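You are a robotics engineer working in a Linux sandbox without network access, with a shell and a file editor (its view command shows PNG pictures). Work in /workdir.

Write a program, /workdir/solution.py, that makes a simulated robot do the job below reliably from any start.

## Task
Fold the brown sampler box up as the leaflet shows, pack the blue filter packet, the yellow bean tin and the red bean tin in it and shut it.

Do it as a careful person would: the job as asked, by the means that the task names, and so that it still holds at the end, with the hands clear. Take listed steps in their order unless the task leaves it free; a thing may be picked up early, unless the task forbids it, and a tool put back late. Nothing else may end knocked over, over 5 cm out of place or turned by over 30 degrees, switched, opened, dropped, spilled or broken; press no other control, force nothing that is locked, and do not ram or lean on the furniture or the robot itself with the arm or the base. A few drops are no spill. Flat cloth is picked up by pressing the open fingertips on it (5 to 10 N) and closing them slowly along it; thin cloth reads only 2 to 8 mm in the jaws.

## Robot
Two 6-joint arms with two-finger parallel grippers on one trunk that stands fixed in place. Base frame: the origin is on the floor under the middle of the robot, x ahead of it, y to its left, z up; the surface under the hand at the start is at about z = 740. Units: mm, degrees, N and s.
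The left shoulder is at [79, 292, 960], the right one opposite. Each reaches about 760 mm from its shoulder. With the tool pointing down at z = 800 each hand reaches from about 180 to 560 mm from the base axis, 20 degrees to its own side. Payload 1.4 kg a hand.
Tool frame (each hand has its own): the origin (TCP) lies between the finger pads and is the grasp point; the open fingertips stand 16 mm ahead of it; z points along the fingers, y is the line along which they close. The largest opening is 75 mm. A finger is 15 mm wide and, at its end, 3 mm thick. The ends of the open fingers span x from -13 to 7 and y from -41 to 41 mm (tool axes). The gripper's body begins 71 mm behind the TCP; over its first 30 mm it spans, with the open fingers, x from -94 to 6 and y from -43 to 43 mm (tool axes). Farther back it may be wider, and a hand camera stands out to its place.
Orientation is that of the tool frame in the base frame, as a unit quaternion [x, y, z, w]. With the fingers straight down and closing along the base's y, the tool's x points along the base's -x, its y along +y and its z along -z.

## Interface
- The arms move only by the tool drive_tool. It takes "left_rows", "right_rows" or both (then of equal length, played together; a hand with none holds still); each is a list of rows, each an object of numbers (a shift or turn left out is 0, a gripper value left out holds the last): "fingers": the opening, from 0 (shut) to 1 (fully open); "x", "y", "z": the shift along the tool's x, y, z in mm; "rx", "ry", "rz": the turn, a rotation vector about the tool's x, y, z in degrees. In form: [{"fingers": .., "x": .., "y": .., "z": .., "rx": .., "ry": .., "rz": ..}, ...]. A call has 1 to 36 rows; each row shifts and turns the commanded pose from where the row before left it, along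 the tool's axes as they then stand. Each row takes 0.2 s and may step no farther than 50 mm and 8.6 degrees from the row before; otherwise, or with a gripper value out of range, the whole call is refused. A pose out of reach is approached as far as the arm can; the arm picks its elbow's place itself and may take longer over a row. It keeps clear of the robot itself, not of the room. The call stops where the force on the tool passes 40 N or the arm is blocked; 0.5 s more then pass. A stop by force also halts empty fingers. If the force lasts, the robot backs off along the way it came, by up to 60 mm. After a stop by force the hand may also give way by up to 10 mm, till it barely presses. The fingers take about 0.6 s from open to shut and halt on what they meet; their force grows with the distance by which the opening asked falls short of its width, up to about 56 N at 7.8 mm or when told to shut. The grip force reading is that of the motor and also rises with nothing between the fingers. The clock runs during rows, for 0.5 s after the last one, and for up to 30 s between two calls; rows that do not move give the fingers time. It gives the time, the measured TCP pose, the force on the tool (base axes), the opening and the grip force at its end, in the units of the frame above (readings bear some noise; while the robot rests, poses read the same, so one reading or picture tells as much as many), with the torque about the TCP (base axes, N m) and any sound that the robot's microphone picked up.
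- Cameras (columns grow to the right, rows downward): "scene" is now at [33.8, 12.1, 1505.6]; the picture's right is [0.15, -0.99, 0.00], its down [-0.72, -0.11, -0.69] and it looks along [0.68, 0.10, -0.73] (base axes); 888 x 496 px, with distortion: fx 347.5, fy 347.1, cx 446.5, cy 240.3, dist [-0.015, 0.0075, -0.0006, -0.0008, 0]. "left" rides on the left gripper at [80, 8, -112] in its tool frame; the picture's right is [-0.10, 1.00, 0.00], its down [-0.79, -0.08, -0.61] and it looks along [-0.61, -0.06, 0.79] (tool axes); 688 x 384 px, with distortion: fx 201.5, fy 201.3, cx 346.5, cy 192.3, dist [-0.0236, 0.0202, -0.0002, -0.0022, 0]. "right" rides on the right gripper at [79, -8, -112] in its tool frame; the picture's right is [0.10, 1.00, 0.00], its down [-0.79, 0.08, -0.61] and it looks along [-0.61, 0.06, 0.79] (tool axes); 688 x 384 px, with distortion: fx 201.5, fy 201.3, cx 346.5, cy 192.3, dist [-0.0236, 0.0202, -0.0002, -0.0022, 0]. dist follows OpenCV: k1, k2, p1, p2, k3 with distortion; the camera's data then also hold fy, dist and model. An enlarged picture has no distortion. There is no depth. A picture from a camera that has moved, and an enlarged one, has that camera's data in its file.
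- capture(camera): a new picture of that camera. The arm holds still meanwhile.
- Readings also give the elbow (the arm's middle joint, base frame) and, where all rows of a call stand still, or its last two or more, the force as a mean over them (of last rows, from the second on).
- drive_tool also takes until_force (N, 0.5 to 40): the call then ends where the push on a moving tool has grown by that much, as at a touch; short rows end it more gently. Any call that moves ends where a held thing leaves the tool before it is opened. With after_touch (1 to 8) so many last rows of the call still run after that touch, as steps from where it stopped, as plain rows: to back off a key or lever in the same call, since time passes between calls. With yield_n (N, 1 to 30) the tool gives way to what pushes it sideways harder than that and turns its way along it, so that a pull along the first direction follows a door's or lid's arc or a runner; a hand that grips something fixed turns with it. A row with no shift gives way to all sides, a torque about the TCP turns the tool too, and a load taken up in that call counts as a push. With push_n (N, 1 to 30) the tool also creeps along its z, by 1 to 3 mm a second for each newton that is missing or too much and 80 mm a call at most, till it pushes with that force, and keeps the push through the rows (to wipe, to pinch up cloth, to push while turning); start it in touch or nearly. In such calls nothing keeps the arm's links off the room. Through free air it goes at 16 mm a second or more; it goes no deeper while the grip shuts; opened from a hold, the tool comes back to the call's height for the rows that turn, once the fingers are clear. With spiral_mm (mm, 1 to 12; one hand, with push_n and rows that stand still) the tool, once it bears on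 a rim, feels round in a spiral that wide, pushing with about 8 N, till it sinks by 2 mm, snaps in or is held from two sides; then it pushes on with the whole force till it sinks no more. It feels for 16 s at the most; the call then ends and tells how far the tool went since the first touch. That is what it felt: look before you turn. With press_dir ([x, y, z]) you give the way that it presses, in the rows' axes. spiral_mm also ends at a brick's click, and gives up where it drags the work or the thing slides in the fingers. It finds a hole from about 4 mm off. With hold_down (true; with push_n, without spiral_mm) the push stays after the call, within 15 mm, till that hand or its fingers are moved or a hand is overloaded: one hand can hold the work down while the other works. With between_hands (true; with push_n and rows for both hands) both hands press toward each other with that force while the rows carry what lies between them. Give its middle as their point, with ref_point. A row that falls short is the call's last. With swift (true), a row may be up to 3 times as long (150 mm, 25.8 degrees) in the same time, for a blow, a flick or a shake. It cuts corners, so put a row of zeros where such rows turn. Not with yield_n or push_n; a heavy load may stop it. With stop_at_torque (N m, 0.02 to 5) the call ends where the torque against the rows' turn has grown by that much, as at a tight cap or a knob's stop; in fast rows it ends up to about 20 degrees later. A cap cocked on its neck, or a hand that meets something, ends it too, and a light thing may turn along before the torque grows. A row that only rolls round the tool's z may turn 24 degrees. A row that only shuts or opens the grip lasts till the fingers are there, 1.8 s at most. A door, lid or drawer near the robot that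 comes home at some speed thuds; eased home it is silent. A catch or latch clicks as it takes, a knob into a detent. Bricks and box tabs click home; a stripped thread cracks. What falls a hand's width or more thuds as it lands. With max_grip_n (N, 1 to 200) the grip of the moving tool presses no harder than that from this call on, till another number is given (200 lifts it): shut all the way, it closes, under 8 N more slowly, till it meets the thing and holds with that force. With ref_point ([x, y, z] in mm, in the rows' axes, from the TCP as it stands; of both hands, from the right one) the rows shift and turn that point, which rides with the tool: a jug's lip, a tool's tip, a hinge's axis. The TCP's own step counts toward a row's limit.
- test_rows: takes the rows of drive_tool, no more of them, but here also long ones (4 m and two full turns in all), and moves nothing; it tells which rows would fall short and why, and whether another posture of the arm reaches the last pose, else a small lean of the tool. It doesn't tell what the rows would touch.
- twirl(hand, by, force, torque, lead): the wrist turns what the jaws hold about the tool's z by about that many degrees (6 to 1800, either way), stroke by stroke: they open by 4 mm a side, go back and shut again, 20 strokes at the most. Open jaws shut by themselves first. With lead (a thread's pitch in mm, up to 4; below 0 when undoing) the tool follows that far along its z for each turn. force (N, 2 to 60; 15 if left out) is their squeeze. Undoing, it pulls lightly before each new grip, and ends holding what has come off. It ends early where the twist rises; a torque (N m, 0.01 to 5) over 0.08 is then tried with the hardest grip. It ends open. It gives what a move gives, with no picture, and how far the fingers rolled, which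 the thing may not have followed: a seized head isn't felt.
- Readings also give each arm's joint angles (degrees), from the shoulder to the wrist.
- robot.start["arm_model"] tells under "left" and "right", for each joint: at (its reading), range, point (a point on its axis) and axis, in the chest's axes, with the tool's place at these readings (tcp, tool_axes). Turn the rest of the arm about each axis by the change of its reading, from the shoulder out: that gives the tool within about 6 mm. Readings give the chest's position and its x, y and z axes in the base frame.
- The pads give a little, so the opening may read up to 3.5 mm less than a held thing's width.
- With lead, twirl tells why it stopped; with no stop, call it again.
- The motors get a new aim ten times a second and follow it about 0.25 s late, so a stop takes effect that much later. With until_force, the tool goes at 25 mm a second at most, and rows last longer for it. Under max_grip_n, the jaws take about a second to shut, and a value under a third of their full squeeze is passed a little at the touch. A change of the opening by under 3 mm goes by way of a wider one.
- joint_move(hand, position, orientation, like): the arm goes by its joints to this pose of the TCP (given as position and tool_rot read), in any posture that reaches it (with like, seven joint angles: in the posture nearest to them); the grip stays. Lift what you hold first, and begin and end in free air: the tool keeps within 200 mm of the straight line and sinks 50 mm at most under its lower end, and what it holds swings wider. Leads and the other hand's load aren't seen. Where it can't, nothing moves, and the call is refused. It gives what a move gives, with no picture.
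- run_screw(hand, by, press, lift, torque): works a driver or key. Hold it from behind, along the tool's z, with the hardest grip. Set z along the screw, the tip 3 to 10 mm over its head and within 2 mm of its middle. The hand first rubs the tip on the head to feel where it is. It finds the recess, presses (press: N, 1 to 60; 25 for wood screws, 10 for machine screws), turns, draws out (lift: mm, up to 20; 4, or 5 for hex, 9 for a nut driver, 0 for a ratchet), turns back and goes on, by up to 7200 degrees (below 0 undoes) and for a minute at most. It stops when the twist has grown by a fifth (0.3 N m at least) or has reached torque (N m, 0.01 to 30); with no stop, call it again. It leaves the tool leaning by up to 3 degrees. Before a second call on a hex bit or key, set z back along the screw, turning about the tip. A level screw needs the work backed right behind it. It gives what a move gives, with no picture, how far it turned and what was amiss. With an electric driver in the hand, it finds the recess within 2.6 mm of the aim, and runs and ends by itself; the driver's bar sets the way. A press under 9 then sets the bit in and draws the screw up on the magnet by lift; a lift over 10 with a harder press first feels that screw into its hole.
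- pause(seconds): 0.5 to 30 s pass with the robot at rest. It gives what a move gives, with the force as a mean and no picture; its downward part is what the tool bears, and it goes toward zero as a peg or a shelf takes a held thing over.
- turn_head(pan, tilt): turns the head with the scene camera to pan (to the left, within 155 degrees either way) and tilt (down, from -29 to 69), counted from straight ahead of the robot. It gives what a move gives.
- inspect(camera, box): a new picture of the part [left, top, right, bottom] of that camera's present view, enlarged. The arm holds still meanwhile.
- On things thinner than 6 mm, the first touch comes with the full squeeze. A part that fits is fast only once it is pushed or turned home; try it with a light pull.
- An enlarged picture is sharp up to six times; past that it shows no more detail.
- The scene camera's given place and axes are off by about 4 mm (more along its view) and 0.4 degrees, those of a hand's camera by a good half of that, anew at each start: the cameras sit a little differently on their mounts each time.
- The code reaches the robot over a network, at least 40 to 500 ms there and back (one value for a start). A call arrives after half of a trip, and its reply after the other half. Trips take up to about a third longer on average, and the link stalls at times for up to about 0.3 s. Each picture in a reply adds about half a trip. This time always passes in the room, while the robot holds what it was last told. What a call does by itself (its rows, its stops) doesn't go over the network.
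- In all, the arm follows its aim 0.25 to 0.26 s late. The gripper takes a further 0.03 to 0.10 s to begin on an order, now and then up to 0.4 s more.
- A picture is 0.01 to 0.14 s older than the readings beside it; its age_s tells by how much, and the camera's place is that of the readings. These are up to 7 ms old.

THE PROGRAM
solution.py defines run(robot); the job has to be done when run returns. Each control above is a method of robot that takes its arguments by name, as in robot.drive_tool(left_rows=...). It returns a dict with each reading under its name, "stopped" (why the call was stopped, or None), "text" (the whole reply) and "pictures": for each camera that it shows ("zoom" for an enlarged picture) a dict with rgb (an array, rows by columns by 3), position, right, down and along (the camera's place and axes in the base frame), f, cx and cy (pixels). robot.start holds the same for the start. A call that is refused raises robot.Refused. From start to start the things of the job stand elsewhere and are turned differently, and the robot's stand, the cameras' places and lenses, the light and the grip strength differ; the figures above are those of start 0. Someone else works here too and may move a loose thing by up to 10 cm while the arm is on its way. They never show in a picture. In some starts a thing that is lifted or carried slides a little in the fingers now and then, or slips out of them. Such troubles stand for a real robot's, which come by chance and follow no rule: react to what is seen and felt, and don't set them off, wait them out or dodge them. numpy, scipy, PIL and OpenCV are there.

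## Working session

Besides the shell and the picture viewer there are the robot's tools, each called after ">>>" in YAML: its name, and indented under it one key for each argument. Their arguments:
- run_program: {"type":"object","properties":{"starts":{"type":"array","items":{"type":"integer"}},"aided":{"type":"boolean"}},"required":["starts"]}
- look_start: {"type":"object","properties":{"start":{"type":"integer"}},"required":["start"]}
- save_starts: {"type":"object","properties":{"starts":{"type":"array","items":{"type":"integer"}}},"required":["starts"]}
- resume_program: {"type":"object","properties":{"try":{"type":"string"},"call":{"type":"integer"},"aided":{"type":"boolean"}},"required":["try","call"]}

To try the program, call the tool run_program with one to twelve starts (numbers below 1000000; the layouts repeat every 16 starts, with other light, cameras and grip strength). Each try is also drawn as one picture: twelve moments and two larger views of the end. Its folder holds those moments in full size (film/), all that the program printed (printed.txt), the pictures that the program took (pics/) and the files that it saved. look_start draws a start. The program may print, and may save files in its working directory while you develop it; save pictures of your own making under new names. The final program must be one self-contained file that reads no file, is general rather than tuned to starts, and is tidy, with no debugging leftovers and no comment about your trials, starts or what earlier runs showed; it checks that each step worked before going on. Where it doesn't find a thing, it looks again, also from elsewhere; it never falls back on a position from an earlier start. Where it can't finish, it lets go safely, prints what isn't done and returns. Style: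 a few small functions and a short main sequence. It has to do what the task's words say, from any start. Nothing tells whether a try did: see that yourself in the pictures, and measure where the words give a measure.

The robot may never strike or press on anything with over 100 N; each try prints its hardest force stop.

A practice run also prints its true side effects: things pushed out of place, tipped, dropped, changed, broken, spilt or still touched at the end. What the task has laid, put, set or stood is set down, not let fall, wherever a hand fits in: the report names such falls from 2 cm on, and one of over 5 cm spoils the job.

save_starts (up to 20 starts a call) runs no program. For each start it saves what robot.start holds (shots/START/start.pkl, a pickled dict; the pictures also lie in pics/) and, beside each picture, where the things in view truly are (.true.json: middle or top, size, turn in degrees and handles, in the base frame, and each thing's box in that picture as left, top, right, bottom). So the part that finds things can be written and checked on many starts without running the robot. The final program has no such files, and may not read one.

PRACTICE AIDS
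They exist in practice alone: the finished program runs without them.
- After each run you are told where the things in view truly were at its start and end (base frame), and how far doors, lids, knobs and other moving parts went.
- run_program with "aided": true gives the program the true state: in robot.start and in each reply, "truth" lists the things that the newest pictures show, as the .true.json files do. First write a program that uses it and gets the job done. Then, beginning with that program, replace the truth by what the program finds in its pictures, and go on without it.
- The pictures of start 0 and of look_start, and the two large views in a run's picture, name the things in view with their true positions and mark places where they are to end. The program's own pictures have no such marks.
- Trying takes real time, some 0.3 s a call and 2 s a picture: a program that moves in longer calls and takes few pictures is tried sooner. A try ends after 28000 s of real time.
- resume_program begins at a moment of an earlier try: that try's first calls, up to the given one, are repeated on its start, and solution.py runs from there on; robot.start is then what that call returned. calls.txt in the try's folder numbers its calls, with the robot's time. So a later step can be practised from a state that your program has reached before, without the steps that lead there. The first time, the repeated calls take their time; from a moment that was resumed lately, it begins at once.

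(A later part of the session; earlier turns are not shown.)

>>> run_program:
  starts: [48,49,50,51,52,53,54,56,57,58,59,60]
  aided: true

```text
start 48: the program ran to its end; ended at 1136 s after 697 calls; force stops 1, the hardest at 40 N; side effects: none; picture: runs/055_start48/film.png
truly, at the start (base frame, mm): brown sampler box middle [498.0, -94.0, 741.0], turned 160.0 degrees; blue filter packet middle [612.0, 196.0, 749.0], turned -138.0 degrees; brown sampler box inside top [497.0, -96.0, 743.0], turned 160.0 degrees; yellow bean tin middle [403.0, 151.0, 750.0], turned 87.0 degrees; red bean tin middle [701.0, 77.0, 750.0], turned -99.0 degrees; brown sampler box right back ear middle [352.0, -167.0, 741.0], turned to 0.0 degrees (shut 90.0, open 0.0); brown sampler box right side middle [391.0, -56.0, 741.0], turned to 0.0 degrees (shut 90.0, open 0.0); brown sampler box right front ear middle [431.0, 55.0, 741.0], turned to -0.0 degrees (shut 90.0, open 0.0); brown sampler box back wall middle [458.0, -205.0, 741.0], turned to -0.0 degrees (shut 90.0, open 0.0); brown sampler box right lid wing middle [322.0, -281.0, 741.0], turned to 0.0 degrees (shut 90.0, open 0.0); brown sampler box lid middle [420.0, -312.0, 741.0], turned to 0.0 degrees (shut 90.0, open 0.0); brown sampler box wall top middle [548.0, 46.0, 741.0], turned to -0.0 degrees (shut 90.0, open 0.0); brown sampler box front wall middle [538.0, 17.0, 741.0], turned to -0.0 degrees (shut 90.0, open 0.0); brown sampler box inner wall middle [558.0, 73.0, 741.0], turned to -0.0 degrees (shut 90.0, open 0.0); brown sampler box left back ear middle [565.0, -243.0, 741.0], turned to 0.0 degrees (shut 90.0, open 0.0); brown sampler box left side middle [605.0, -132.0, 741.0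], turned to 0.0 degrees (shut 90.0, open 0.0)
truly, at the end (base frame, mm): brown sampler box middle [433.0, 21.0, 741.0], turned -178.0 degrees; blue filter packet middle [397.0, 50.0, 752.0], turned -88.0 degrees
truly, parts that move: brown sampler box right back ear turns from 90 (shut) to 0 (open) degrees: 0 at the start, -30.1 to 143.8 on the way, 84.7 at the end; brown sampler box right side turns from 90 (shut) to 0 (open) degrees: 0 at the start, 0 to 147.4 on the way, 89.6 at the end; brown sampler box right front ear turns from 90 (shut) to 0 (open) degrees: -0 at the start, -30.1 to 146.4 on the way, 89.7 at the end; brown sampler box back wall turns from 90 (shut) to 0 (open) degrees: -0 at the start, -2.1 to 90.5 on the way, 87.7 at the end; brown sampler box right lid wing turns from 90 (shut) to 0 (open) degrees: 0 at the start, 0 to 164.2 on the way, 90 at the end; brown sampler box lid turns from 90 (shut) to 0 (open) degrees: 0 at the start, -1.4 to 94.3 on the way, 94.3 at the end; brown sampler box wall top turns from 90 (shut) to 0 (open) degrees: -0 at the start, -0 to 80.8 on the way, 80 at the end; brown sampler box front wall turns from 90 (shut) to 0 (open) degrees: -0 at the start, -0.3 to 91.3 on the way, 89.6 at the end

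start 49: the program ran to its end; ended at 1174 s after 739 calls; force stops 2, the hardest at 52 N; side effects: none; picture: runs/055_start49/film.png
truly, at the start (base frame, mm): brown sampler box middle [494.0, -131.0, 741.0], turned 155.0 degrees; blue filter packet middle [517.0, 203.0, 749.0], turned -158.0 degrees; brown sampler box inside top [494.0, -133.0, 743.0], turned 155.0 degrees; yellow bean tin middle [377.0, 123.0, 750.0], turned -130.0 degrees; red bean tin middle [712.0, 174.0, 750.0], turned -141.0 degrees; brown sampler box right side middle [392.0, -84.0, 741.0], turned to 0.0 degrees (shut 90.0, open 0.0); brown sampler box right back ear middle [343.0, -191.0, 741.0], turned to 0.0 degrees (shut 90.0, open 0.0); brown sampler box right front ear middle [441.0, 23.0, 741.0], turned to -0.0 degrees (shut 90.0, open 0.0); brown sampler box right lid wing middle [303.0, -301.0, 741.0], turned to 0.0 degrees (shut 90.0, open 0.0); brown sampler box back wall middle [445.0, -239.0, 741.0], turned to -0.0 degrees (shut 90.0, open 0.0); brown sampler box front wall middle [544.0, -24.0, 741.0], turned to -0.0 degrees (shut 90.0, open 0.0); brown sampler box lid middle [398.0, -341.0, 741.0], turned to 0.0 degrees (shut 90.0, open 0.0); brown sampler box wall top middle [557.0, 3.0, 741.0], turned to -0.0 degrees (shut 90.0, open 0.0); brown sampler box inner wall middle [569.0, 30.0, 741.0], turned to -0.0 degrees (shut 90.0, open 0.0); brown sampler box left side middle [597.0, -179.0, 741.0], turned to -0.0 degrees (shut 90.0, open 0.0); brown sampler box left back ear middle [548.0, -285.0, 741.0], turned to 0.0 degrees (shut 90.0, open 0.0)
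truly, at the end (base frame, mm): brown sampler box middle [426.0, 27.0, 741.0], turned -173.0 degrees; blue filter packet middle [392.0, 55.0, 752.0], turned -82.0 degrees; brown sampler box inside top [426.0, 25.0, 743.0], turned -173.0 degrees; yellow bean tin middle [461.0, 60.0, 753.0], turned -49.0 degrees; red bean tin middle [428.0, -18.0, 753.0], turned 136.0 degrees; brown sampler box right lid wing middle [356.0, -85.0, 870.0], turned to 89.5 degrees (shut 90.0, open 0.0); brown sampler box lid middle [440.0, -97.0, 867.0], turned to 43.9 degrees (shut 90.0, open 0.0); brown sampler box lid flap middle [437.0, -72.0, 957.0], turned to 80.7 degrees (shut 90.0, open 0.0)
truly, parts that move: brown sampler box right side turns from 90 (shut) to 0 (open) degrees: 0 at the start, 0 to 158.2 on the way, 90.3 at the end; brown sampler box right back ear turns from 90 (shut) to 0 (open) degrees: 0 at the start, -69.8 to 146.5 on the way, 87.4 at the end; brown sampler box right front ear turns from 90 (shut) to 0 (open) degrees: -0 at the start, -69.8 to 146.3 on the way, 89.6 at the end; brown sampler box right lid wing turns from 90 (shut) to 0 (open) degrees: 0 at the start, 0 to 167.6 on the way, 89.5 at the end; brown sampler box back wall turns from 90 (shut) to 0 (open) degrees: -0 at the start, -0.6 to 90.5 on the way, 48.1 at the end; brown sampler box front wall turns from 90 (shut) to 0 (open) degrees: -0 at the start, -0.3 to 90.8 on the way, 89.5 at the end; brown sampler box lid turns from 90 (shut) to 0 (open) degrees: 0 at the start, -1.5 to 79.1 on the way, 43.9 at the end; brown sampler box wall top turns from 90 (shut) to 0 (open) degrees: -0 at the start, -0.1 to 96.7 on the way, 94.9 at the end
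Not done: shutting the lid

start 50: the program ran to its end; ended at 1495 s after 733 calls; force stops 0; side effects: none; picture: runs/055_start50/film.png
truly, at the start (base frame, mm): brown sampler box middle [390.0, -216.0, 741.0], turned -175.0 degrees; blue filter packet middle [563.0, 48.0, 749.0], turned -23.0 degrees; brown sampler box inside top [390.0, -217.0, 743.0], turned -175.0 degrees; yellow bean tin middle [298.0, 60.0, 750.0], turned 102.0 degrees; red bean tin middle [442.0, 153.0, 750.0], turned -61.0 degrees; brown sampler box right front ear middle [268.0, -108.0, 741.0], turned to -0.0 degrees (shut 90.0, open 0.0); brown sampler box right side middle [277.0, -225.0, 741.0], turned to 0.0 degrees (shut 90.0, open 0.0); brown sampler box front wall middle [380.0, -98.0, 741.0], turned to -0.0 degrees (shut 90.0, open 0.0); brown sampler box inner wall middle [376.0, -39.0, 741.0], turned to -0.0 degrees (shut 90.0, open 0.0); brown sampler box wall top middle [378.0, -68.0, 741.0], turned to -0.0 degrees (shut 90.0, open 0.0); brown sampler box right back ear middle [287.0, -342.0, 741.0], turned to 0.0 degrees (shut 90.0, open 0.0); brown sampler box left front ear middle [493.0, -89.0, 741.0], turned to -0.0 degrees (shut 90.0, open 0.0); brown sampler box left side middle [503.0, -207.0, 741.0], turned to 0.0 degrees (shut 90.0, open 0.0); brown sampler box back wall middle [400.0, -334.0, 741.0], turned to -0.0 degrees (shut 90.0, open 0.0); brown sampler box left back ear middle [512.0, -324.0, 741.0], turned to 0.0 degrees (shut 90.0, open 0.0); brown sampler box right lid wing middle [307.0, -458.0, 741.0], turned to 0.0 degrees (shut 90.0, open 0.0)
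truly, at the end (base frame, mm): brown sampler box middle [388.0, 15.0, 741.0], turned -180.0 degrees; blue filter packet middle [353.0, 48.0, 752.0], turned -90.0 degrees; brown sampler box lid flap middle [388.0, 75.0, 907.0], turned to -7.8 degrees (shut 90.0, open 0.0)
truly, parts that move: brown sampler box right front ear turns from 90 (shut) to 0 (open) degrees: -0 at the start, -70.7 to 147.4 on the way, 89.6 at the end; brown sampler box right side turns from 90 (shut) to 0 (open) degrees: 0 at the start, 0 to 158.5 on the way, 91.4 at the end; brown sampler box front wall turns from 90 (shut) to 0 (open) degrees: -0 at the start, -0.4 to 91.1 on the way, 89.5 at the end; brown sampler box inner wall turns from 90 (shut) to 0 (open) degrees: -0 at the start, -0.2 to 111.3 on the way, 85.3 at the end; brown sampler box wall top turns from 90 (shut) to 0 (open) degrees: -0 at the start, -0 to 95.9 on the way, 93.9 at the end; brown sampler box right back ear turns from 90 (shut) to 0 (open) degrees: 0 at the start, -70.7 to 142.8 on the way, 86.6 at the end; brown sampler box left front ear turns from 90 (shut) to 0 (open) degrees: -0 at the start, -66.6 to 150.4 on the way, 89.6 at the end; brown sampler box left side turns from 90 (shut) to 0 (open) degrees: 0 at the start, 0 to 157.2 on the way, 91.2 at the end
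Not done: shutting the lid

start 51: the program ran to its end; ended at 1171 s after 696 calls; force stops 0; side effects: none; picture: runs/055_start51/film.png
truly, at the start (base frame, mm): brown sampler box middle [377.0, -251.0, 741.0], turned 153.0 degrees; blue filter packet middle [502.0, 27.0, 749.0], turned 120.0 degrees; brown sampler box inside top [376.0, -253.0, 743.0], turned 153.0 degrees; yellow bean tin middle [403.0, 25.0, 750.0], turned 164.0 degrees; red bean tin middle [424.0, 192.0, 750.0], turned -166.0 degrees; brown sampler box right side middle [276.0, -201.0, 741.0], turned to 0.0 degrees (shut 90.0, open 0.0); brown sampler box right front ear middle [328.0, -96.0, 741.0], turned to -0.0 degrees (shut 90.0, open 0.0); brown sampler box front wall middle [430.0, -145.0, 741.0], turned to -0.0 degrees (shut 90.0, open 0.0); brown sampler box right back ear middle [223.0, -306.0, 741.0], turned to 0.0 degrees (shut 90.0, open 0.0); brown sampler box back wall middle [324.0, -357.0, 741.0], turned to -0.0 degrees (shut 90.0, open 0.0); brown sampler box wall top middle [443.0, -119.0, 741.0], turned to -0.0 degrees (shut 90.0, open 0.0); brown sampler box inner wall middle [456.0, -92.0, 741.0], turned to -0.0 degrees (shut 90.0, open 0.0); brown sampler box left side middle [478.0, -302.0, 741.0], turned to -0.0 degrees (shut 90.0, open 0.0); brown sampler box left front ear middle [531.0, -197.0, 741.0], turned to -0.0 degrees (shut 90.0, open 0.0); brown sampler box left back ear middle [425.0, -407.0, 741.0], turned to 0.0 degrees (shut 90.0, open 0.0); brown sampler box right lid wing middle [180.0, -415.0, 741.0], turned to 0.0 degrees (shut 90.0, open 0.0)
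truly, at the end (base frame, mm): brown sampler box middle [393.0, -11.0, 741.0], turned 178.0 degrees; blue filter packet middle [364.0, 21.0, 752.0], turned 89.0 degrees
truly, parts that move: brown sampler box right side turns from 90 (shut) to 0 (open) degrees: 0 at the start, 0 to 159.1 on the way, 89.7 at the end; brown sampler box right front ear turns from 90 (shut) to 0 (open) degrees: -0 at the start, -72.5 to 148.4 on the way, 89.6 at the end; brown sampler box front wall turns from 90 (shut) to 0 (open) degrees: -0 at the start, -0.3 to 91.2 on the way, 89.5 at the end; brown sampler box right back ear turns from 90 (shut) to 0 (open) degrees: 0 at the start, -72.5 to 143.1 on the way, 84.7 at the end; brown sampler box back wall turns from 90 (shut) to 0 (open) degrees: -0 at the start, -2.1 to 39.4 on the way, 39.3 at the end; brown sampler box wall top turns from 90 (shut) to 0 (open) degrees: -0 at the start, -0 to 98.2 on the way, 82.8 at the end; brown sampler box inner wall turns from 90 (shut) to 0 (open) degrees: -0 at the start, -0 to 110 on the way, 96.4 at the end; brown sampler box left side turns from 90 (shut) to 0 (open) degrees: -0 at the start, -0 to 157.2 on the way, 91.1 at the end
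Not done: shutting the lid

start 52: the program ran to its end; ended at 762 s after 463 calls; force stops 1, the hardest at 41 N; side effects: none; picture: runs/055_start52/film.png
truly, at the start (base frame, mm): brown sampler box middle [453.0, -129.0, 741.0], turned -171.0 degrees; blue filter packet middle [604.0, 277.0, 749.0], turned 0.0 degrees; brown sampler box inside top [453.0, -131.0, 743.0], turned -171.0 degrees; yellow bean tin middle [498.0, 206.0, 750.0], turned 37.0 degrees; red bean tin middle [607.0, 127.0, 750.0], turned -106.0 degrees; brown sampler box right side middle [341.0, -147.0, 741.0], turned to 0.0 degrees (shut 90.0, open 0.0); brown sampler box right front ear middle [322.0, -31.0, 741.0], turned to -0.0 degrees (shut 90.0, open 0.0); brown sampler box right back ear middle [360.0, -263.0, 741.0], turned to 0.0 degrees (shut 90.0, open 0.0); brown sampler box front wall middle [434.0, -12.0, 741.0], turned to -0.0 degrees (shut 90.0, open 0.0); brown sampler box wall top middle [429.0, 17.0, 741.0], turned to -0.0 degrees (shut 90.0, open 0.0); brown sampler box inner wall middle [424.0, 46.0, 741.0], turned to -0.0 degrees (shut 90.0, open 0.0); brown sampler box back wall middle [472.0, -246.0, 741.0], turned to -0.0 degrees (shut 90.0, open 0.0); brown sampler box left side middle [564.0, -111.0, 741.0], turned to 0.0 degrees (shut 90.0, open 0.0); brown sampler box left front ear middle [545.0, 5.0, 741.0], turned to -0.0 degrees (shut 90.0, open 0.0); brown sampler box right lid wing middle [389.0, -377.0, 741.0], turned to 0.0 degrees (shut 90.0, open 0.0); brown sampler box left back ear middle [583.0, -227.0, 741.0], turned to 0.0 degrees (shut 90.0, open 0.0)
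truly, at the end (base frame, mm): brown sampler box middle [409.0, -104.0, 741.0], turned 180.0 degrees; blue filter packet middle [441.0, 275.0, 749.0], turned 28.0 degrees; brown sampler box inside top [409.0, -106.0, 743.0], turned 180.0 degrees; yellow bean tin middle [347.0, 276.0, 750.0], turned 37.0 degrees; red bean tin middle [540.0, 280.0, 750.0], turned -106.0 degrees; brown sampler box right lid wing middle [305.0, -338.0, 742.0], turned to 0.0 degrees (shut 90.0, open 0.0); brown sampler box lid flap middle [407.0, -443.0, 741.0], turned to 0.0 degrees (shut 90.0, open 0.0); brown sampler box lid middle [408.0, -335.0, 742.0], turned to -0.2 degrees (shut 90.0, open 0.0); brown sampler box right back ear middle [303.0, -214.0, 768.0], turned to -39.9 degrees (shut 90.0, open 0.0); brown sampler box left lid wing middle [510.0, -339.0, 742.0], turned to 0.6 degrees (shut 90.0, open 0.0); brown sampler box back wall middle [408.0, -222.0, 742.0], turned to 0.1 degrees (shut 90.0, open 0.0); brown sampler box left back ear middle [512.0, -216.0, 768.0], turned to -35.3 degrees (shut 90.0, open 0.0)
truly, parts that move: brown sampler box right side turns from 90 (shut) to 0 (open) degrees: 0 at the start, 0 to 158.9 on the way, 90.3 at the end; brown sampler box right front ear turns from 90 (shut) to 0 (open) degrees: -0 at the start, -71.8 to 148 on the way, 88.3 at the end; brown sampler box right back ear turns from 90 (shut) to 0 (open) degrees: 0 at the start, -71.8 to 0.2 on the way, -39.9 at the end; brown sampler box front wall turns from 90 (shut) to 0 (open) degrees: -0 at the start, -0.3 to 91.3 on the way, 13.6 at the end; brown sampler box wall top turns from 90 (shut) to 0 (open) degrees: -0 at the start, -0 to 104.8 on the way, 55.4 at the end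; brown sampler box inner wall turns from 90 (shut) to 0 (open) degrees: -0 at the start, -0.1 to 93.1 on the way, 46.6 at the end; brown sampler box back wall turns from 90 (shut) to 0 (open) degrees: -0 at the start, -0.4 to 0.5 on the way, 0.1 at the end; brown sampler box left side turns from 90 (shut) to 0 (open) degrees: 0 at the start, 0 to 157.1 on the way, 89.6 at the end
Not done: locking the front wall

start 53: the program ran to its end; ended at 1020 s after 624 calls; force stops 0; side effects: none; picture: runs/055_start53/film.png
truly, at the start (base frame, mm): brown sampler box middle [375.0, -151.0, 741.0], turned 173.0 degrees; blue filter packet middle [500.0, 128.0, 749.0], turned -45.0 degrees; brown sampler box inside top [374.0, -153.0, 743.0], turned 173.0 degrees; yellow bean tin middle [361.0, 109.0, 750.0], turned 153.0 degrees; red bean tin middle [603.0, 160.0, 750.0], turned -102.0 degrees; brown sampler box inner wall middle [398.0, 25.0, 741.0], turned to -0.0 degrees (shut 90.0, open 0.0); brown sampler box right side middle [262.0, -137.0, 741.0], turned to -0.0 degrees (shut 90.0, open 0.0); brown sampler box right front ear middle [278.0, -20.0, 741.0], turned to -0.0 degrees (shut 90.0, open 0.0); brown sampler box wall top middle [394.0, -4.0, 741.0], turned to -0.0 degrees (shut 90.0, open 0.0); brown sampler box right back ear middle [247.0, -253.0, 741.0], turned to 0.0 degrees (shut 90.0, open 0.0); brown sampler box front wall middle [390.0, -34.0, 741.0], turned to -0.0 degrees (shut 90.0, open 0.0); brown sampler box back wall middle [359.0, -269.0, 741.0], turned to -0.0 degrees (shut 90.0, open 0.0); brown sampler box left side middle [487.0, -166.0, 741.0], turned to -0.0 degrees (shut 90.0, open 0.0); brown sampler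 box right lid wing middle [242.0, -371.0, 741.0], turned to 0.0 degrees (shut 90.0, open 0.0); brown sampler box left back ear middle [471.0, -283.0, 741.0], turned to 0.0 degrees (shut 90.0, open 0.0); brown sampler box lid middle [345.0, -381.0, 741.0], turned to 0.0 degrees (shut 90.0, open 0.0)
truly, at the end (base frame, mm): brown sampler box middle [398.0, 19.0, 741.0], turned -180.0 degrees
truly, parts that move: brown sampler box inner wall turns from 90 (shut) to 0 (open) degrees: -0 at the start, -0 to 111.3 on the way, 98.2 at the end; brown sampler box right side turns from 90 (shut) to 0 (open) degrees: -0 at the start, -0 to 155.7 on the way, 89.7 at the end; brown sampler box right front ear turns from 90 (shut) to 0 (open) degrees: -0 at the start, -61.6 to 148.1 on the way, 89.6 at the end; brown sampler box wall top turns from 90 (shut) to 0 (open) degrees: -0 at the start, -0 to 98.2 on the way, 80.9 at the end; brown sampler box right back ear turns from 90 (shut) to 0 (open) degrees: 0 at the start, -61.6 to 140.9 on the way, 85 at the end; brown sampler box front wall turns from 90 (shut) to 0 (open) degrees: -0 at the start, -0.3 to 90.9 on the way, 89.5 at the end; brown sampler box back wall turns from 90 (shut) to 0 (open) degrees: -0 at the start, -2.1 to 39.7 on the way, 39.6 at the end; brown sampler box left side turns from 90 (shut) to 0 (open) degrees: -0 at the start, -0 to 155.3 on the way, 91.2 at the end

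start 54: the program ran to its end; ended at 785 s after 475 calls; force stops 1, the hardest at 40 N; side effects: none; picture: runs/055_start54/film.png
truly, at the start (base frame, mm): brown sampler box middle [429.0, -128.0, 741.0], turned 177.0 degrees; blue filter packet middle [647.0, -15.0, 749.0], turned -3.0 degrees; brown sampler box inside top [429.0, -130.0, 743.0], turned 177.0 degrees; yellow bean tin middle [262.0, 92.0, 750.0], turned 103.0 degrees; red bean tin middle [657.0, 79.0, 750.0], turned -140.0 degrees; brown sampler box right side middle [316.0, -122.0, 741.0], turned to 0.0 degrees (shut 90.0, open 0.0); brown sampler box right front ear middle [323.0, -5.0, 741.0], turned to -0.0 degrees (shut 90.0, open 0.0); brown sampler box right back ear middle [310.0, -239.0, 741.0], turned to 0.0 degrees (shut 90.0, open 0.0); brown sampler box inner wall middle [439.0, 49.0, 741.0], turned to -0.0 degrees (shut 90.0, open 0.0); brown sampler box wall top middle [438.0, 20.0, 741.0], turned to -0.0 degrees (shut 90.0, open 0.0); brown sampler box front wall middle [436.0, -10.0, 741.0], turned to -0.0 degrees (shut 90.0, open 0.0); brown sampler box back wall middle [423.0, -246.0, 741.0], turned to -0.0 degrees (shut 90.0, open 0.0); brown sampler box right lid wing middle [313.0, -357.0, 741.0], turned to 0.0 degrees (shut 90.0, open 0.0); brown sampler box left side middle [542.0, -135.0, 741.0], turned to 0.0 degrees (shut 90.0, open 0.0); brown sampler box lid middle [416.0, -359.0, 741.0], turned to 0.0 degrees (shut 90.0, open 0.0); brown sampler box left front ear middle [549.0, -17.0, 741.0], turned to -0.0 degrees (shut 90.0, open 0.0)
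truly, at the end (base frame, mm): brown sampler box middle [377.0, -93.0, 741.0], turned -180.0 degrees; blue filter packet middle [516.0, 262.0, 749.0], turned 26.0 degrees; brown sampler box inside top [377.0, -95.0, 743.0], turned -180.0 degrees; yellow bean tin middle [317.0, 277.0, 750.0], turned 103.0 degrees; red bean tin middle [418.0, 271.0, 750.0], turned -133.0 degrees; brown sampler box lid flap middle [379.0, -432.0, 742.0], turned to 0.0 degrees (shut 90.0, open 0.0); brown sampler box right lid wing middle [276.0, -328.0, 742.0], turned to 0.2 degrees (shut 90.0, open 0.0); brown sampler box lid middle [379.0, -324.0, 742.0], turned to -0.1 degrees (shut 90.0, open 0.0); brown sampler box right back ear middle [272.0, -205.0, 768.0], turned to -39.2 degrees (shut 90.0, open 0.0); brown sampler box left lid wing middle [481.0, -327.0, 742.0], turned to 0.6 degrees (shut 90.0, open 0.0); brown sampler box back wall middle [378.0, -211.0, 742.0], turned to 0.1 degrees (shut 90.0, open 0.0); brown sampler box left back ear middle [483.0, -206.0, 765.0], turned to -29.8 degrees (shut 90.0, open 0.0); leaflet middle [653.0, -407.0, 873.0], turned -95.0 degrees
truly, parts that move: brown sampler box right side turns from 90 (shut) to 0 (open) degrees: 0 at the start, 0 to 158.5 on the way, 89.4 at the end; brown sampler box right front ear turns from 90 (shut) to 0 (open) degrees: -0 at the start, -70.7 to 145.9 on the way, 86.9 at the end; brown sampler box right back ear turns from 90 (shut) to 0 (open) degrees: 0 at the start, -70.6 to 0.2 on the way, -39.2 at the end; brown sampler box inner wall turns from 90 (shut) to 0 (open) degrees: -0 at the start, -0.1 to 96.2 on the way, 51.5 at the end; brown sampler box wall top turns from 90 (shut) to 0 (open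) degrees: -0 at the start, -0.1 to 96.7 on the way, 49.3 at the end; brown sampler box front wall turns from 90 (shut) to 0 (open) degrees: -0 at the start, -0.3 to 90.9 on the way, 13.7 at the end; brown sampler box back wall turns from 90 (shut) to 0 (open) degrees: -0 at the start, -0.1 to 0.7 on the way, 0.1 at the end; brown sampler box right lid wing turns from 90 (shut) to 0 (open) degrees: 0 at the start, 0 to 0.3 on the way, 0.2 at the end
Not done: locking the front wall

start 56: the program ran to its end; ended at 1190 s after 652 calls; force stops 1, the hardest at 40 N; side effects: none; picture: runs/055_start56/film.png
truly, at the start (base frame, mm): brown sampler box middle [452.0, -92.0, 741.0], turned 142.0 degrees; blue filter packet middle [680.0, 117.0, 749.0], turned 70.0 degrees; brown sampler box inside top [451.0, -94.0, 743.0], turned 142.0 degrees; yellow bean tin middle [563.0, 219.0, 750.0], turned -133.0 degrees; red bean tin middle [432.0, 173.0, 750.0], turned 125.0 degrees; brown sampler box right back ear middle [291.0, -117.0, 741.0], turned to 0.0 degrees (shut 90.0, open 0.0); brown sampler box back wall middle [380.0, -186.0, 741.0], turned to -0.0 degrees (shut 90.0, open 0.0); brown sampler box right side middle [362.0, -23.0, 741.0], turned to 0.0 degrees (shut 90.0, open 0.0); brown sampler box right lid wing middle [227.0, -216.0, 741.0], turned to 0.0 degrees (shut 90.0, open 0.0); brown sampler box lid middle [311.0, -276.0, 741.0], turned to -0.0 degrees (shut 90.0, open 0.0); brown sampler box right front ear middle [434.0, 70.0, 741.0], turned to -0.0 degrees (shut 90.0, open 0.0); brown sampler box left back ear middle [470.0, -255.0, 741.0], turned to 0.0 degrees (shut 90.0, open 0.0); brown sampler box left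 lid wing middle [390.0, -341.0, 741.0], turned to 0.0 degrees (shut 90.0, open 0.0); brown sampler box left side middle [542.0, -162.0, 741.0], turned to -0.0 degrees (shut 90.0, open 0.0); brown sampler box lid flap middle [245.0, -361.0, 741.0], turned to -0.0 degrees (shut 90.0, open 0.0); brown sampler box front wall middle [524.0, 1.0, 741.0], turned to -0.0 degrees (shut 90.0, open 0.0)
truly, at the end (base frame, mm): brown sampler box middle [433.0, 23.0, 741.0], turned -179.0 degrees
truly, parts that move: brown sampler box right back ear turns from 90 (shut) to 0 (open) degrees: 0 at the start, -71.9 to 147.5 on the way, 87.7 at the end; brown sampler box back wall turns from 90 (shut) to 0 (open) degrees: -0 at the start, -2.1 to 39.9 on the way, 39.9 at the end; brown sampler box right side turns from 90 (shut) to 0 (open) degrees: 0 at the start, 0 to 158.9 on the way, 89.6 at the end; brown sampler box right lid wing turns from 90 (shut) to 0 (open) degrees: 0 at the start, 0 to 166.2 on the way, 90.3 at the end; brown sampler box lid turns from 90 (shut) to 0 (open) degrees: -0 at the start, -1.5 to 93.5 on the way, 93.4 at the end; brown sampler box right front ear turns from 90 (shut) to 0 (open) degrees: -0 at the start, -71.9 to 143.2 on the way, 89.6 at the end; brown sampler box left back ear turns from 90 (shut) to 0 (open) degrees: 0 at the start, -65.3 to 159.4 on the way, 93.8 at the end; brown sampler box left lid wing turns from 90 (shut) to 0 (open) degrees: 0 at the start, 0 to 166.8 on the way, 93.2 at the end

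start 57: the program ran to its end; ended at 1270 s after 759 calls; force stops 2, the hardest at 40 N; side effects: none; picture: runs/055_start57/film.png
truly, at the start (base frame, mm): brown sampler box middle [370.0, -31.0, 741.0], turned 152.0 degrees; blue filter packet middle [227.0, 332.0, 749.0], turned -118.0 degrees; brown sampler box inside top [369.0, -33.0, 743.0], turned 152.0 degrees; yellow bean tin middle [529.0, 209.0, 750.0], turned -116.0 degrees; red bean tin middle [225.0, 161.0, 750.0], turned 45.0 degrees; brown sampler box right side middle [270.0, 23.0, 741.0], turned to 0.0 degrees (shut 90.0, open 0.0); brown sampler box right back ear middle [215.0, -81.0, 741.0], turned to 0.0 degrees (shut 90.0, open 0.0); brown sampler box back wall middle [314.0, -135.0, 741.0], turned to -0.0 degrees (shut 90.0, open 0.0); brown sampler box right front ear middle [326.0, 126.0, 741.0], turned to -0.0 degrees (shut 90.0, open 0.0); brown sampler box right lid wing middle [168.0, -189.0, 741.0], turned to 0.0 degrees (shut 90.0, open 0.0); brown sampler box inner wall middle [454.0, 125.0, 741.0], turned to -0.0 degrees (shut 90.0, open 0.0); brown sampler box front wall middle [426.0, 73.0, 741.0], turned to -0.0 degrees (shut 90.0, open 0.0); brown sampler box lid middle [260.0, -235.0, 741.0], turned to 0.0 degrees (shut 90.0, open 0.0); brown sampler box wall top middle [440.0, 99.0, 741.0], turned to -0.0 degrees (shut 90.0, open 0.0); brown sampler box left side middle [470.0, -85.0, 741.0], turned to 0.0 degrees (shut 90.0, open 0.0); brown sampler box left back ear middle [414.0, -188.0, 741.0], turned to 0.0 degrees (shut 90.0, open 0.0)
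truly, at the end (base frame, mm): brown sampler box middle [379.0, 17.0, 741.0], turned -177.0 degrees; blue filter packet middle [340.0, 45.0, 752.0], turned -87.0 degrees; brown sampler box wall top middle [374.0, 105.0, 795.0], turned to 86.4 degrees (shut 90.0, open 0.0)
truly, parts that move: brown sampler box right side turns from 90 (shut) to 0 (open) degrees: 0 at the start, 0 to 154.3 on the way, 89.7 at the end; brown sampler box right back ear turns from 90 (shut) to 0 (open) degrees: 0 at the start, -57 to 144.9 on the way, 86.4 at the end; brown sampler box back wall turns from 90 (shut) to 0 (open) degrees: -0 at the start, -1.9 to 39.5 on the way, 39.5 at the end; brown sampler box right front ear turns from 90 (shut) to 0 (open) degrees: -0 at the start, -57 to 147.2 on the way, 89.6 at the end; brown sampler box right lid wing turns from 90 (shut) to 0 (open) degrees: 0 at the start, 0 to 166.6 on the way, 89.9 at the end; brown sampler box inner wall turns from 90 (shut) to 0 (open) degrees: -0 at the start, -0.4 to 110.9 on the way, 92.8 at the end; brown sampler box front wall turns from 90 (shut) to 0 (open) degrees: -0 at the start, -0.3 to 91.5 on the way, 89.5 at the end; brown sampler box lid turns from 90 (shut) to 0 (open) degrees: 0 at the start, -1.6 to 94.3 on the way, 94.3 at the end

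start 58: the program ran to its end; ended at 1091 s after 630 calls; force stops 0; side effects: none; picture: runs/055_start58/film.png
truly, at the start (base frame, mm): brown sampler box middle [314.0, -264.0, 741.0], turned 156.0 degrees; blue filter packet middle [545.0, 106.0, 749.0], turned -144.0 degrees; brown sampler box inside top [313.0, -265.0, 743.0], turned 156.0 degrees; yellow bean tin middle [235.0, 114.0, 750.0], turned 67.0 degrees; red bean tin middle [478.0, -42.0, 750.0], turned 164.0 degrees; brown sampler box front wall middle [362.0, -156.0, 741.0], turned to -0.0 degrees (shut 90.0, open 0.0); brown sampler box wall top middle [374.0, -128.0, 741.0], turned to -0.0 degrees (shut 90.0, open 0.0); brown sampler box inner wall middle [386.0, -101.0, 741.0], turned to -0.0 degrees (shut 90.0, open 0.0); brown sampler box right front ear middle [259.0, -110.0, 741.0], turned to -0.0 degrees (shut 90.0, open 0.0); brown sampler box left front ear middle [465.0, -203.0, 741.0], turned to -0.0 degrees (shut 90.0, open 0.0); brown sampler box right side middle [210.0, -217.0, 741.0], turned to 0.0 degrees (shut 90.0, open 0.0); brown sampler box left side middle [417.0, -310.0, 741.0], turned to -0.0 degrees (shut 90.0, open 0.0); brown sampler box back wall middle [265.0, -371.0, 741.0], turned to -0.0 degrees (shut 90.0, open 0.0); brown sampler box right back ear middle [162.0, -325.0, 741.0], turned to 0.0 degrees (shut 90.0, open 0.0); brown sampler box left back ear middle [369.0, -417.0, 741.0], turned to 0.0 degrees (shut 90.0, open 0.0); brown sampler box lid middle [219.0, -475.0, 741.0], turned to 0.0 degrees (shut 90.0, open 0.0)
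truly, at the end (base frame, mm): brown sampler box middle [362.0, 15.0, 741.0], turned -178.0 degrees; leaflet middle [597.0, -519.0, 873.0], turned -102.0 degrees
truly, parts that move: brown sampler box front wall turns from 90 (shut) to 0 (open) degrees: -0 at the start, -0.3 to 91.2 on the way, 89.6 at the end; brown sampler box wall top turns from 90 (shut) to 0 (open) degrees: -0 at the start, -0 to 87.2 on the way, 79.6 at the end; brown sampler box inner wall turns from 90 (shut) to 0 (open) degrees: -0 at the start, -0.1 to 111.5 on the way, 99.5 at the end; brown sampler box right front ear turns from 90 (shut) to 0 (open) degrees: -0 at the start, -69.2 to 143.1 on the way, 89.6 at the end; brown sampler box left front ear turns from 90 (shut) to 0 (open) degrees: -0 at the start, -62.6 to 147.3 on the way, 89.6 at the end; brown sampler box right side turns from 90 (shut) to 0 (open) degrees: 0 at the start, 0 to 158 on the way, 89.6 at the end; brown sampler box left side turns from 90 (shut) to 0 (open) degrees: -0 at the start, -0 to 156 on the way, 91 at the end; brown sampler box back wall turns from 90 (shut) to 0 (open) degrees: -0 at the start, -2.2 to 39.5 on the way, 39.5 at the end

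start 59: the program ran to its end; ended at 593 s after 363 calls; force stops 0; side effects: none; picture: runs/055_start59/film.png
truly, at the start (base frame, mm): brown sampler box middle [508.0, 17.0, 741.0], turned 168.0 degrees; blue filter packet middle [741.0, 184.0, 749.0], turned 130.0 degrees; brown sampler box inside top [508.0, 16.0, 743.0], turned 168.0 degrees; yellow bean tin middle [483.0, 330.0, 750.0], turned -110.0 degrees; red bean tin middle [691.0, 287.0, 750.0], turned -110.0 degrees; brown sampler box right back ear middle [373.0, -75.0, 741.0], turned to 0.0 degrees (shut 90.0, open 0.0); brown sampler box right front ear middle [421.0, 156.0, 741.0], turned to -0.0 degrees (shut 90.0, open 0.0); brown sampler box right side middle [397.0, 41.0, 741.0], turned to 0.0 degrees (shut 90.0, open 0.0); brown sampler box right lid wing middle [359.0, -191.0, 741.0], turned to 0.0 degrees (shut 90.0, open 0.0); brown sampler box inner wall middle [544.0, 191.0, 741.0], turned to -0.0 degrees (shut 90.0, open 0.0); brown sampler box wall top middle [538.0, 162.0, 741.0], turned to -0.0 degrees (shut 90.0, open 0.0); brown sampler box front wall middle [532.0, 133.0, 741.0], turned to -0.0 degrees (shut 90.0, open 0.0); brown sampler box back wall middle [484.0, -98.0, 741.0], turned to -0.0 degrees (shut 90.0, open 0.0); brown sampler box lid middle [461.0, -209.0, 741.0], turned to 0.0 degrees (shut 90.0, open 0.0); brown sampler box left front ear middle [643.0, 109.0, 741.0], turned to -0.0 degrees (shut 90.0, open 0.0); brown sampler box lid flap middle [438.0, -315.0, 741.0], turned to 0.0 degrees (shut 90.0, open 0.0)
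truly, at the end (base frame, mm): brown sampler box middle [563.0, 20.0, 741.0], turned 174.0 degrees; blue filter packet middle [561.0, 271.0, 749.0], turned 61.0 degrees; brown sampler box inside top [563.0, 18.0, 743.0], turned 174.0 degrees; yellow bean tin middle [483.0, 330.0, 750.0], turned -110.0 degrees; red bean tin middle [355.0, 277.0, 750.0], turned -64.0 degrees; brown sampler box lid flap middle [529.0, -318.0, 741.0], turned to 0.0 degrees (shut 90.0, open 0.0); brown sampler box right lid wing middle [437.0, -203.0, 742.0], turned to 0.1 degrees (shut 90.0, open 0.0)
truly, parts that move: brown sampler box right back ear turns from 90 (shut) to 0 (open) degrees: 0 at the start, 0 to 0.1 on the way, 0.1 at the end; brown sampler box right front ear turns from 90 (shut) to 0 (open) degrees: -0 at the start, -0 to -0 on the way, -0 at the end; brown sampler box right side turns from 90 (shut) to 0 (open) degrees: 0 at the start, 0 to 36.9 on the way, 15.9 at the end; brown sampler box right lid wing turns from 90 (shut) to 0 (open) degrees: 0 at the start, 0 to 0.1 on the way, 0.1 at the end; brown sampler box inner wall turns from 90 (shut) to 0 (open) degrees: -0 at the start, -0 to -0 on the way, -0 at the end; brown sampler box wall top turns from 90 (shut) to 0 (open) degrees: -0 at the start, -0.1 to -0 on the way, -0.1 at the end; brown sampler box front wall turns from 90 (shut) to 0 (open) degrees: -0 at the start, -0 to 0.5 on the way, 0.1 at the end; brown sampler box back wall turns from 90 (shut) to 0 (open) degrees: -0 at the start, -0 to 0.2 on the way, 0.1 at the end
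Not done: lifting the near wall

start 60: the program ran to its end; ended at 1147 s after 667 calls; force stops 2, the hardest at 40 N; side effects: none; picture: runs/055_start60/film.png
truly, at the start (base frame, mm): brown sampler box middle [425.0, -200.0, 741.0], turned -176.0 degrees; blue filter packet middle [542.0, 58.0, 749.0], turned -2.0 degrees; brown sampler box inside top [426.0, -201.0, 743.0], turned -176.0 degrees; yellow bean tin middle [374.0, 129.0, 750.0], turned 44.0 degrees; red bean tin middle [466.0, 146.0, 750.0], turned 13.0 degrees; brown sampler box right side middle [313.0, -207.0, 741.0], turned to -0.0 degrees (shut 90.0, open 0.0); brown sampler box right front ear middle [305.0, -90.0, 741.0], turned to -0.0 degrees (shut 90.0, open 0.0); brown sampler box front wall middle [418.0, -82.0, 741.0], turned to -0.0 degrees (shut 90.0, open 0.0); brown sampler box right back ear middle [320.0, -324.0, 741.0], turned to 0.0 degrees (shut 90.0, open 0.0); brown sampler box wall top middle [416.0, -52.0, 741.0], turned to -0.0 degrees (shut 90.0, open 0.0); brown sampler box inner wall middle [414.0, -22.0, 741.0], turned to -0.0 degrees (shut 90.0, open 0.0); brown sampler box back wall middle [433.0, -318.0, 741.0], turned to -0.0 degrees (shut 90.0, open 0.0); brown sampler box left side middle [538.0, -192.0, 741.0], turned to 0.0 degrees (shut 90.0, open 0.0); brown sampler box left front ear middle [531.0, -75.0, 741.0], turned to -0.0 degrees (shut 90.0, open 0.0); brown sampler box right lid wing middle [338.0, -441.0, 741.0], turned to 0.0 degrees (shut 90.0, open 0.0); brown sampler box left back ear middle [546.0, -310.0, 741.0], turned to 0.0 degrees (shut 90.0, open 0.0)
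truly, at the end (base frame, mm): brown sampler box middle [431.0, 36.0, 741.0], turned -178.0 degrees; blue filter packet middle [394.0, 66.0, 752.0], turned -88.0 degrees
truly, parts that move: brown sampler box right side turns from 90 (shut) to 0 (open) degrees: -0 at the start, -0 to 159 on the way, 89.6 at the end; brown sampler box right front ear turns from 90 (shut) to 0 (open) degrees: -0 at the start, -72.3 to 147.8 on the way, 89.6 at the end; brown sampler box front wall turns from 90 (shut) to 0 (open) degrees: -0 at the start, -0.5 to 91.1 on the way, 89.5 at the end; brown sampler box right back ear turns from 90 (shut) to 0 (open) degrees: 0 at the start, -72.3 to 141.9 on the way, 84.7 at the end; brown sampler box wall top turns from 90 (shut) to 0 (open) degrees: -0 at the start, -0 to 97.1 on the way, 81 at the end; brown sampler box inner wall turns from 90 (shut) to 0 (open) degrees: -0 at the start, -0.6 to 111.5 on the way, 98.1 at the end; brown sampler box back wall turns from 90 (shut) to 0 (open) degrees: -0 at the start, -2.1 to 39.3 on the way, 39.2 at the end; brown sampler box left side turns from 90 (shut) to 0 (open) degrees: 0 at the start, 0 to 157.2 on the way, 91.3 at the end
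```

```bash
cd /workdir; python3 summ.py 055 | cut -c1-330; N=4 python3 tmp/front.py 055 | cut -c1-230; grep -l HOOK runs/055*/log.txt
```

```text
start48 h410 sett-y sett-b sett-r plac ^nw9 ^nw22 ^nw32 nw=47 nw=87 ^fw13 ^fw26 fw=88 ^I4 ^I11 ^I14 ^I18 ^I21 ffe=88 nfe=87 F90/81/99 nbe=84 fbe=94 movi ^nwi3 ^nwi3 ^nwi16 ^nwi26 nwi=90 ^fwi3 ^fwi19 ^fwi31 fwi=91 ^flap20 ^flap34 flap=77 lift:B16/L0/f77 rais:B41/L-1/f77 pack-b pack-y pack-r shut:B90/L93/f77
start49 h413 sett-y sett-b sett-r plac ^nw2 ^nw2 ^nw14 ^nw26 nw=47 nw=94 ^fw12 ^fw23 fw=92 ^I5 ^I11 ^I19 ^I24 ffe=90 nfe=5 nfe=87 F90/80/99 nbe=5 nbe=72 nbe=89 fbe=95 movi ^nwi4 ^nwi23 ^nwi34 nwi=92 ^fwi7 ^fwi28 fwi=94 ^flap10 ^flap29 flap=80 lift:B15/L0/f80 rais:B40/L0/f80 pack-b pack-y pack-r shut:B44/L43/f80!(lid does not go 
start50 h385 sett-y sett-r sett-b plac ^nw8 ^nw23 ^nw34 nw=48 nw=94 ^fw9 ^fw28 fw=94 ^I6 ^I13 ^I18 ^I25 ffe=87 nfe=5 nfe=88 F90/81/99 nbe=80 nbe=84 fbe=95 movi ^nwi14 ^nwi30 nwi=94 ^fwi16 ^fwi33 fwi=93 ^flap12 ^flap27 flap=79 lift:B15/L-3/f79 rais:B38/L0/f79 pack-b pack-y pack-r shut:B42/L45/f79!(lid does not go in) shut:B82/L61
start51 h385 sett-r sett-y sett-b plac ^nw12 ^nw24 nw=47 nw=94 ^fw14 ^fw27 fw=95 ^I8 ^I15 ^I19 ffe=88 nfe=5 nfe=87 F90/80/100 nbe=5 nbe=83 fbe=93 movi ^nwi6 ^nwi25 nwi=93 ^fwi21 ^fwi35 fwi=93 ^flap19 ^flap34 flap=80 lift:B14/L0/f80 rais:B40/L-1/f80 pack-b pack-y pack-r shut:B87/L56/f80 shut:B84/L62/f80 shut:B84/L62/f80 shut:B84/
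start52 h416 sett-y sett-b!(blue filter packet is out) sett-b sett-b sett-b sett-r plac ^nw9 ^nw20 ^nw27 nw=47 nw=91 ^fw14 ^fw28 fw=95 ^I7 ^I12 ^I19 ffe=87 nfe=7 nfe=89 F52/35/31!((left hand): force on tool) F53/51/56 F21/49/59 F17/48/51 GIVEUP
start53 h385 sett-y sett-b sett-r plac ^nw14 ^nw27 nw=46 nw=92 ^fw15 ^fw32 fw=93 ^I6 ^I12 ^I15 ^I19 ffe=88 nfe=4 nfe=88 F90/82/99 nbe=85 fbe=94 movi ^nwi8 ^nwi26 nwi=87 ^fwi20 ^fwi31 fwi=92 ^flap6 ^flap24 flap=79 lift:B15/L-3/f79 rais:B40/L0/f79 pack-b pack-y pack-r shut:B89/L93/f79
start54 h385 sett-y sett-r sett-b sett-b!(blue filter packet is not) sett-b sett-b plac ^nw3 ^nw19 ^nw31 nw=46 nw=93 ^fw14 ^fw31 fw=93 ^I7 ^I13 ^I17 ^I23 ffe=89 nfe=5 nfe=88 F52/51/57 F19/82/95 F24/79/96!((left hand): force on tool) F15/46/54 GIVEUP
start56 h413 sett-r sett-y sett-b plac ^nw14 ^nw26 nw=49 nw=95 ^fw13 ^fw29 fw=95 ^I7 ^I15 ^I20 ffe=85 nfe=5 nfe=84 F49/50/68!((left hand): force on tool) F89/90/90 nbe=8 nbe=74 nbe=90 fbe=96 movi ^nwi3 ^nwi24 nwi=92 ^fwi17 ^fwi31 fwi=94 ^flap18 ^flap35 flap=80 lift:B13/L2/f80 rais:B42/L-2/f80 pack-b pack-y pack-r shut:B91/L91/f8
start57 h385 sett-b sett-r!(red bean tin is not in fin) sett-r sett-y plac ^nw4 ^nw16 ^nw25 nw=47 nw=79 nw=91 ^fw13 ^fw25 fw=87 ^I4 ^I9 ^I10 ^I13 ^I15 ^I16 ^I19 ffe=88 nfe=4 nfe=87 F90/79/100 nbe=88 fbe=94 movi ^nwi0!((right hand): force on too) ^nwi0 ^nwi10 ^nwi23 ^nwi37 nwi=92 ^fwi14 ^fwi34 fwi=91 ^flap10 ^flap27 flap=79 lift:
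start58 h363 sett-y sett-b sett-r plac ^fw4 ^fw20 ^fw33 fw=52 ^nw14 ^nw26 nw=94 fw=94 ^I6 ^I11 ^I16 ^I23 ffe=89 nfe=4 nfe=83 F90/80/99 nbe=73 nbe=87 fbe=95 movi ^nwi10 ^nwi28 nwi=92 ^fwi7 ^fwi29 fwi=92 ^flap11 ^flap27 flap=79 lift:B14/L-2/f79 rais:B40/L-3/f79 pack-b pack-y pack-r shut:B89/L89/f79
start59 h419 sett-r!(red bean tin is out of rea) sett-r sett-r sett-r!(red bean tin is not in fin) sett-r sett-r sett-b!(blue filter packet is not) sett-b sett-b plac ^nw1 ^nw4 ^nw4 ^nw9 ^nw11 ^nw13 ^nw14 ^nw14 ^nw15 ^nw16 ^nw15 ^nw15 ^nw15 ^nw15 ^nw15 ^nw15 GIVEUP
start60 h419 sett-y sett-r sett-b plac ^nw16 ^nw29 nw=47 nw=94 ^fw15 ^fw31 fw=94 ^I3 ^I6 ^I11 ^I16 ^I19 ffe=88 nfe=5 nfe=88 F90/82/99 nbe=6 nbe=82 fbe=94 movi ^nwi0!((right hand): force on too) ^nwi-2!((right hand): force on too) ^nwi2 ^nwi14 ^nwi30 nwi=93 ^fwi21 ^fwi33 fwi=93 ^flap17 ^flap30 flap=78 lift:B15/L-2/f78 rais:B39/L0
055/48.0 o-2.5 12/16 51/18(y90 z50 F11,15) CC
055/49.0 o-4.9 11/21 42/27(y88 z50 F6,13) CC
055/50.0 o-4.6 6/27 45/37(y87 z48 F7,12) CC
055/51.0 o-6.2 10/17 50/19(y90 z47 F10,14) CC
055/52.0 o-0.7 8/16 53/18(y91 z49 F13,16) !
055/52.1 o-0.3 50/16(y84 z59 F3,0)
055/52.2 o-0.4 105/21
055/52.3 80/62(y83 z51 F1,0)
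055/53.0 o-3.5 13/18 42/22(y88 z51 F8,15) CC
055/54.0 o-4.0 10/22 43/28(y87 z51 F7,12)
055/54.1 71/69(y82 z51 F2,-1)
055/54.2 o-3.7 !
055/54.3 72/69(y82 z51 F0,0)
055/56.0 o-2.3 9/20 52/22(y91 z49 F12,16) !
055/56.1 o-1.8 56/20(y83 z52 F3,2) CC
055/57.0 o1.5 17/11 58/12(y90 z51 F10,15) CC
055/58.0 8/25 54/30(y88 z49 F8,12) CC
055/60.0 9/23 43/30(y87 z49 F8,13) CC
runs/055_start52/log.txt
runs/055_start54/log.txt
```

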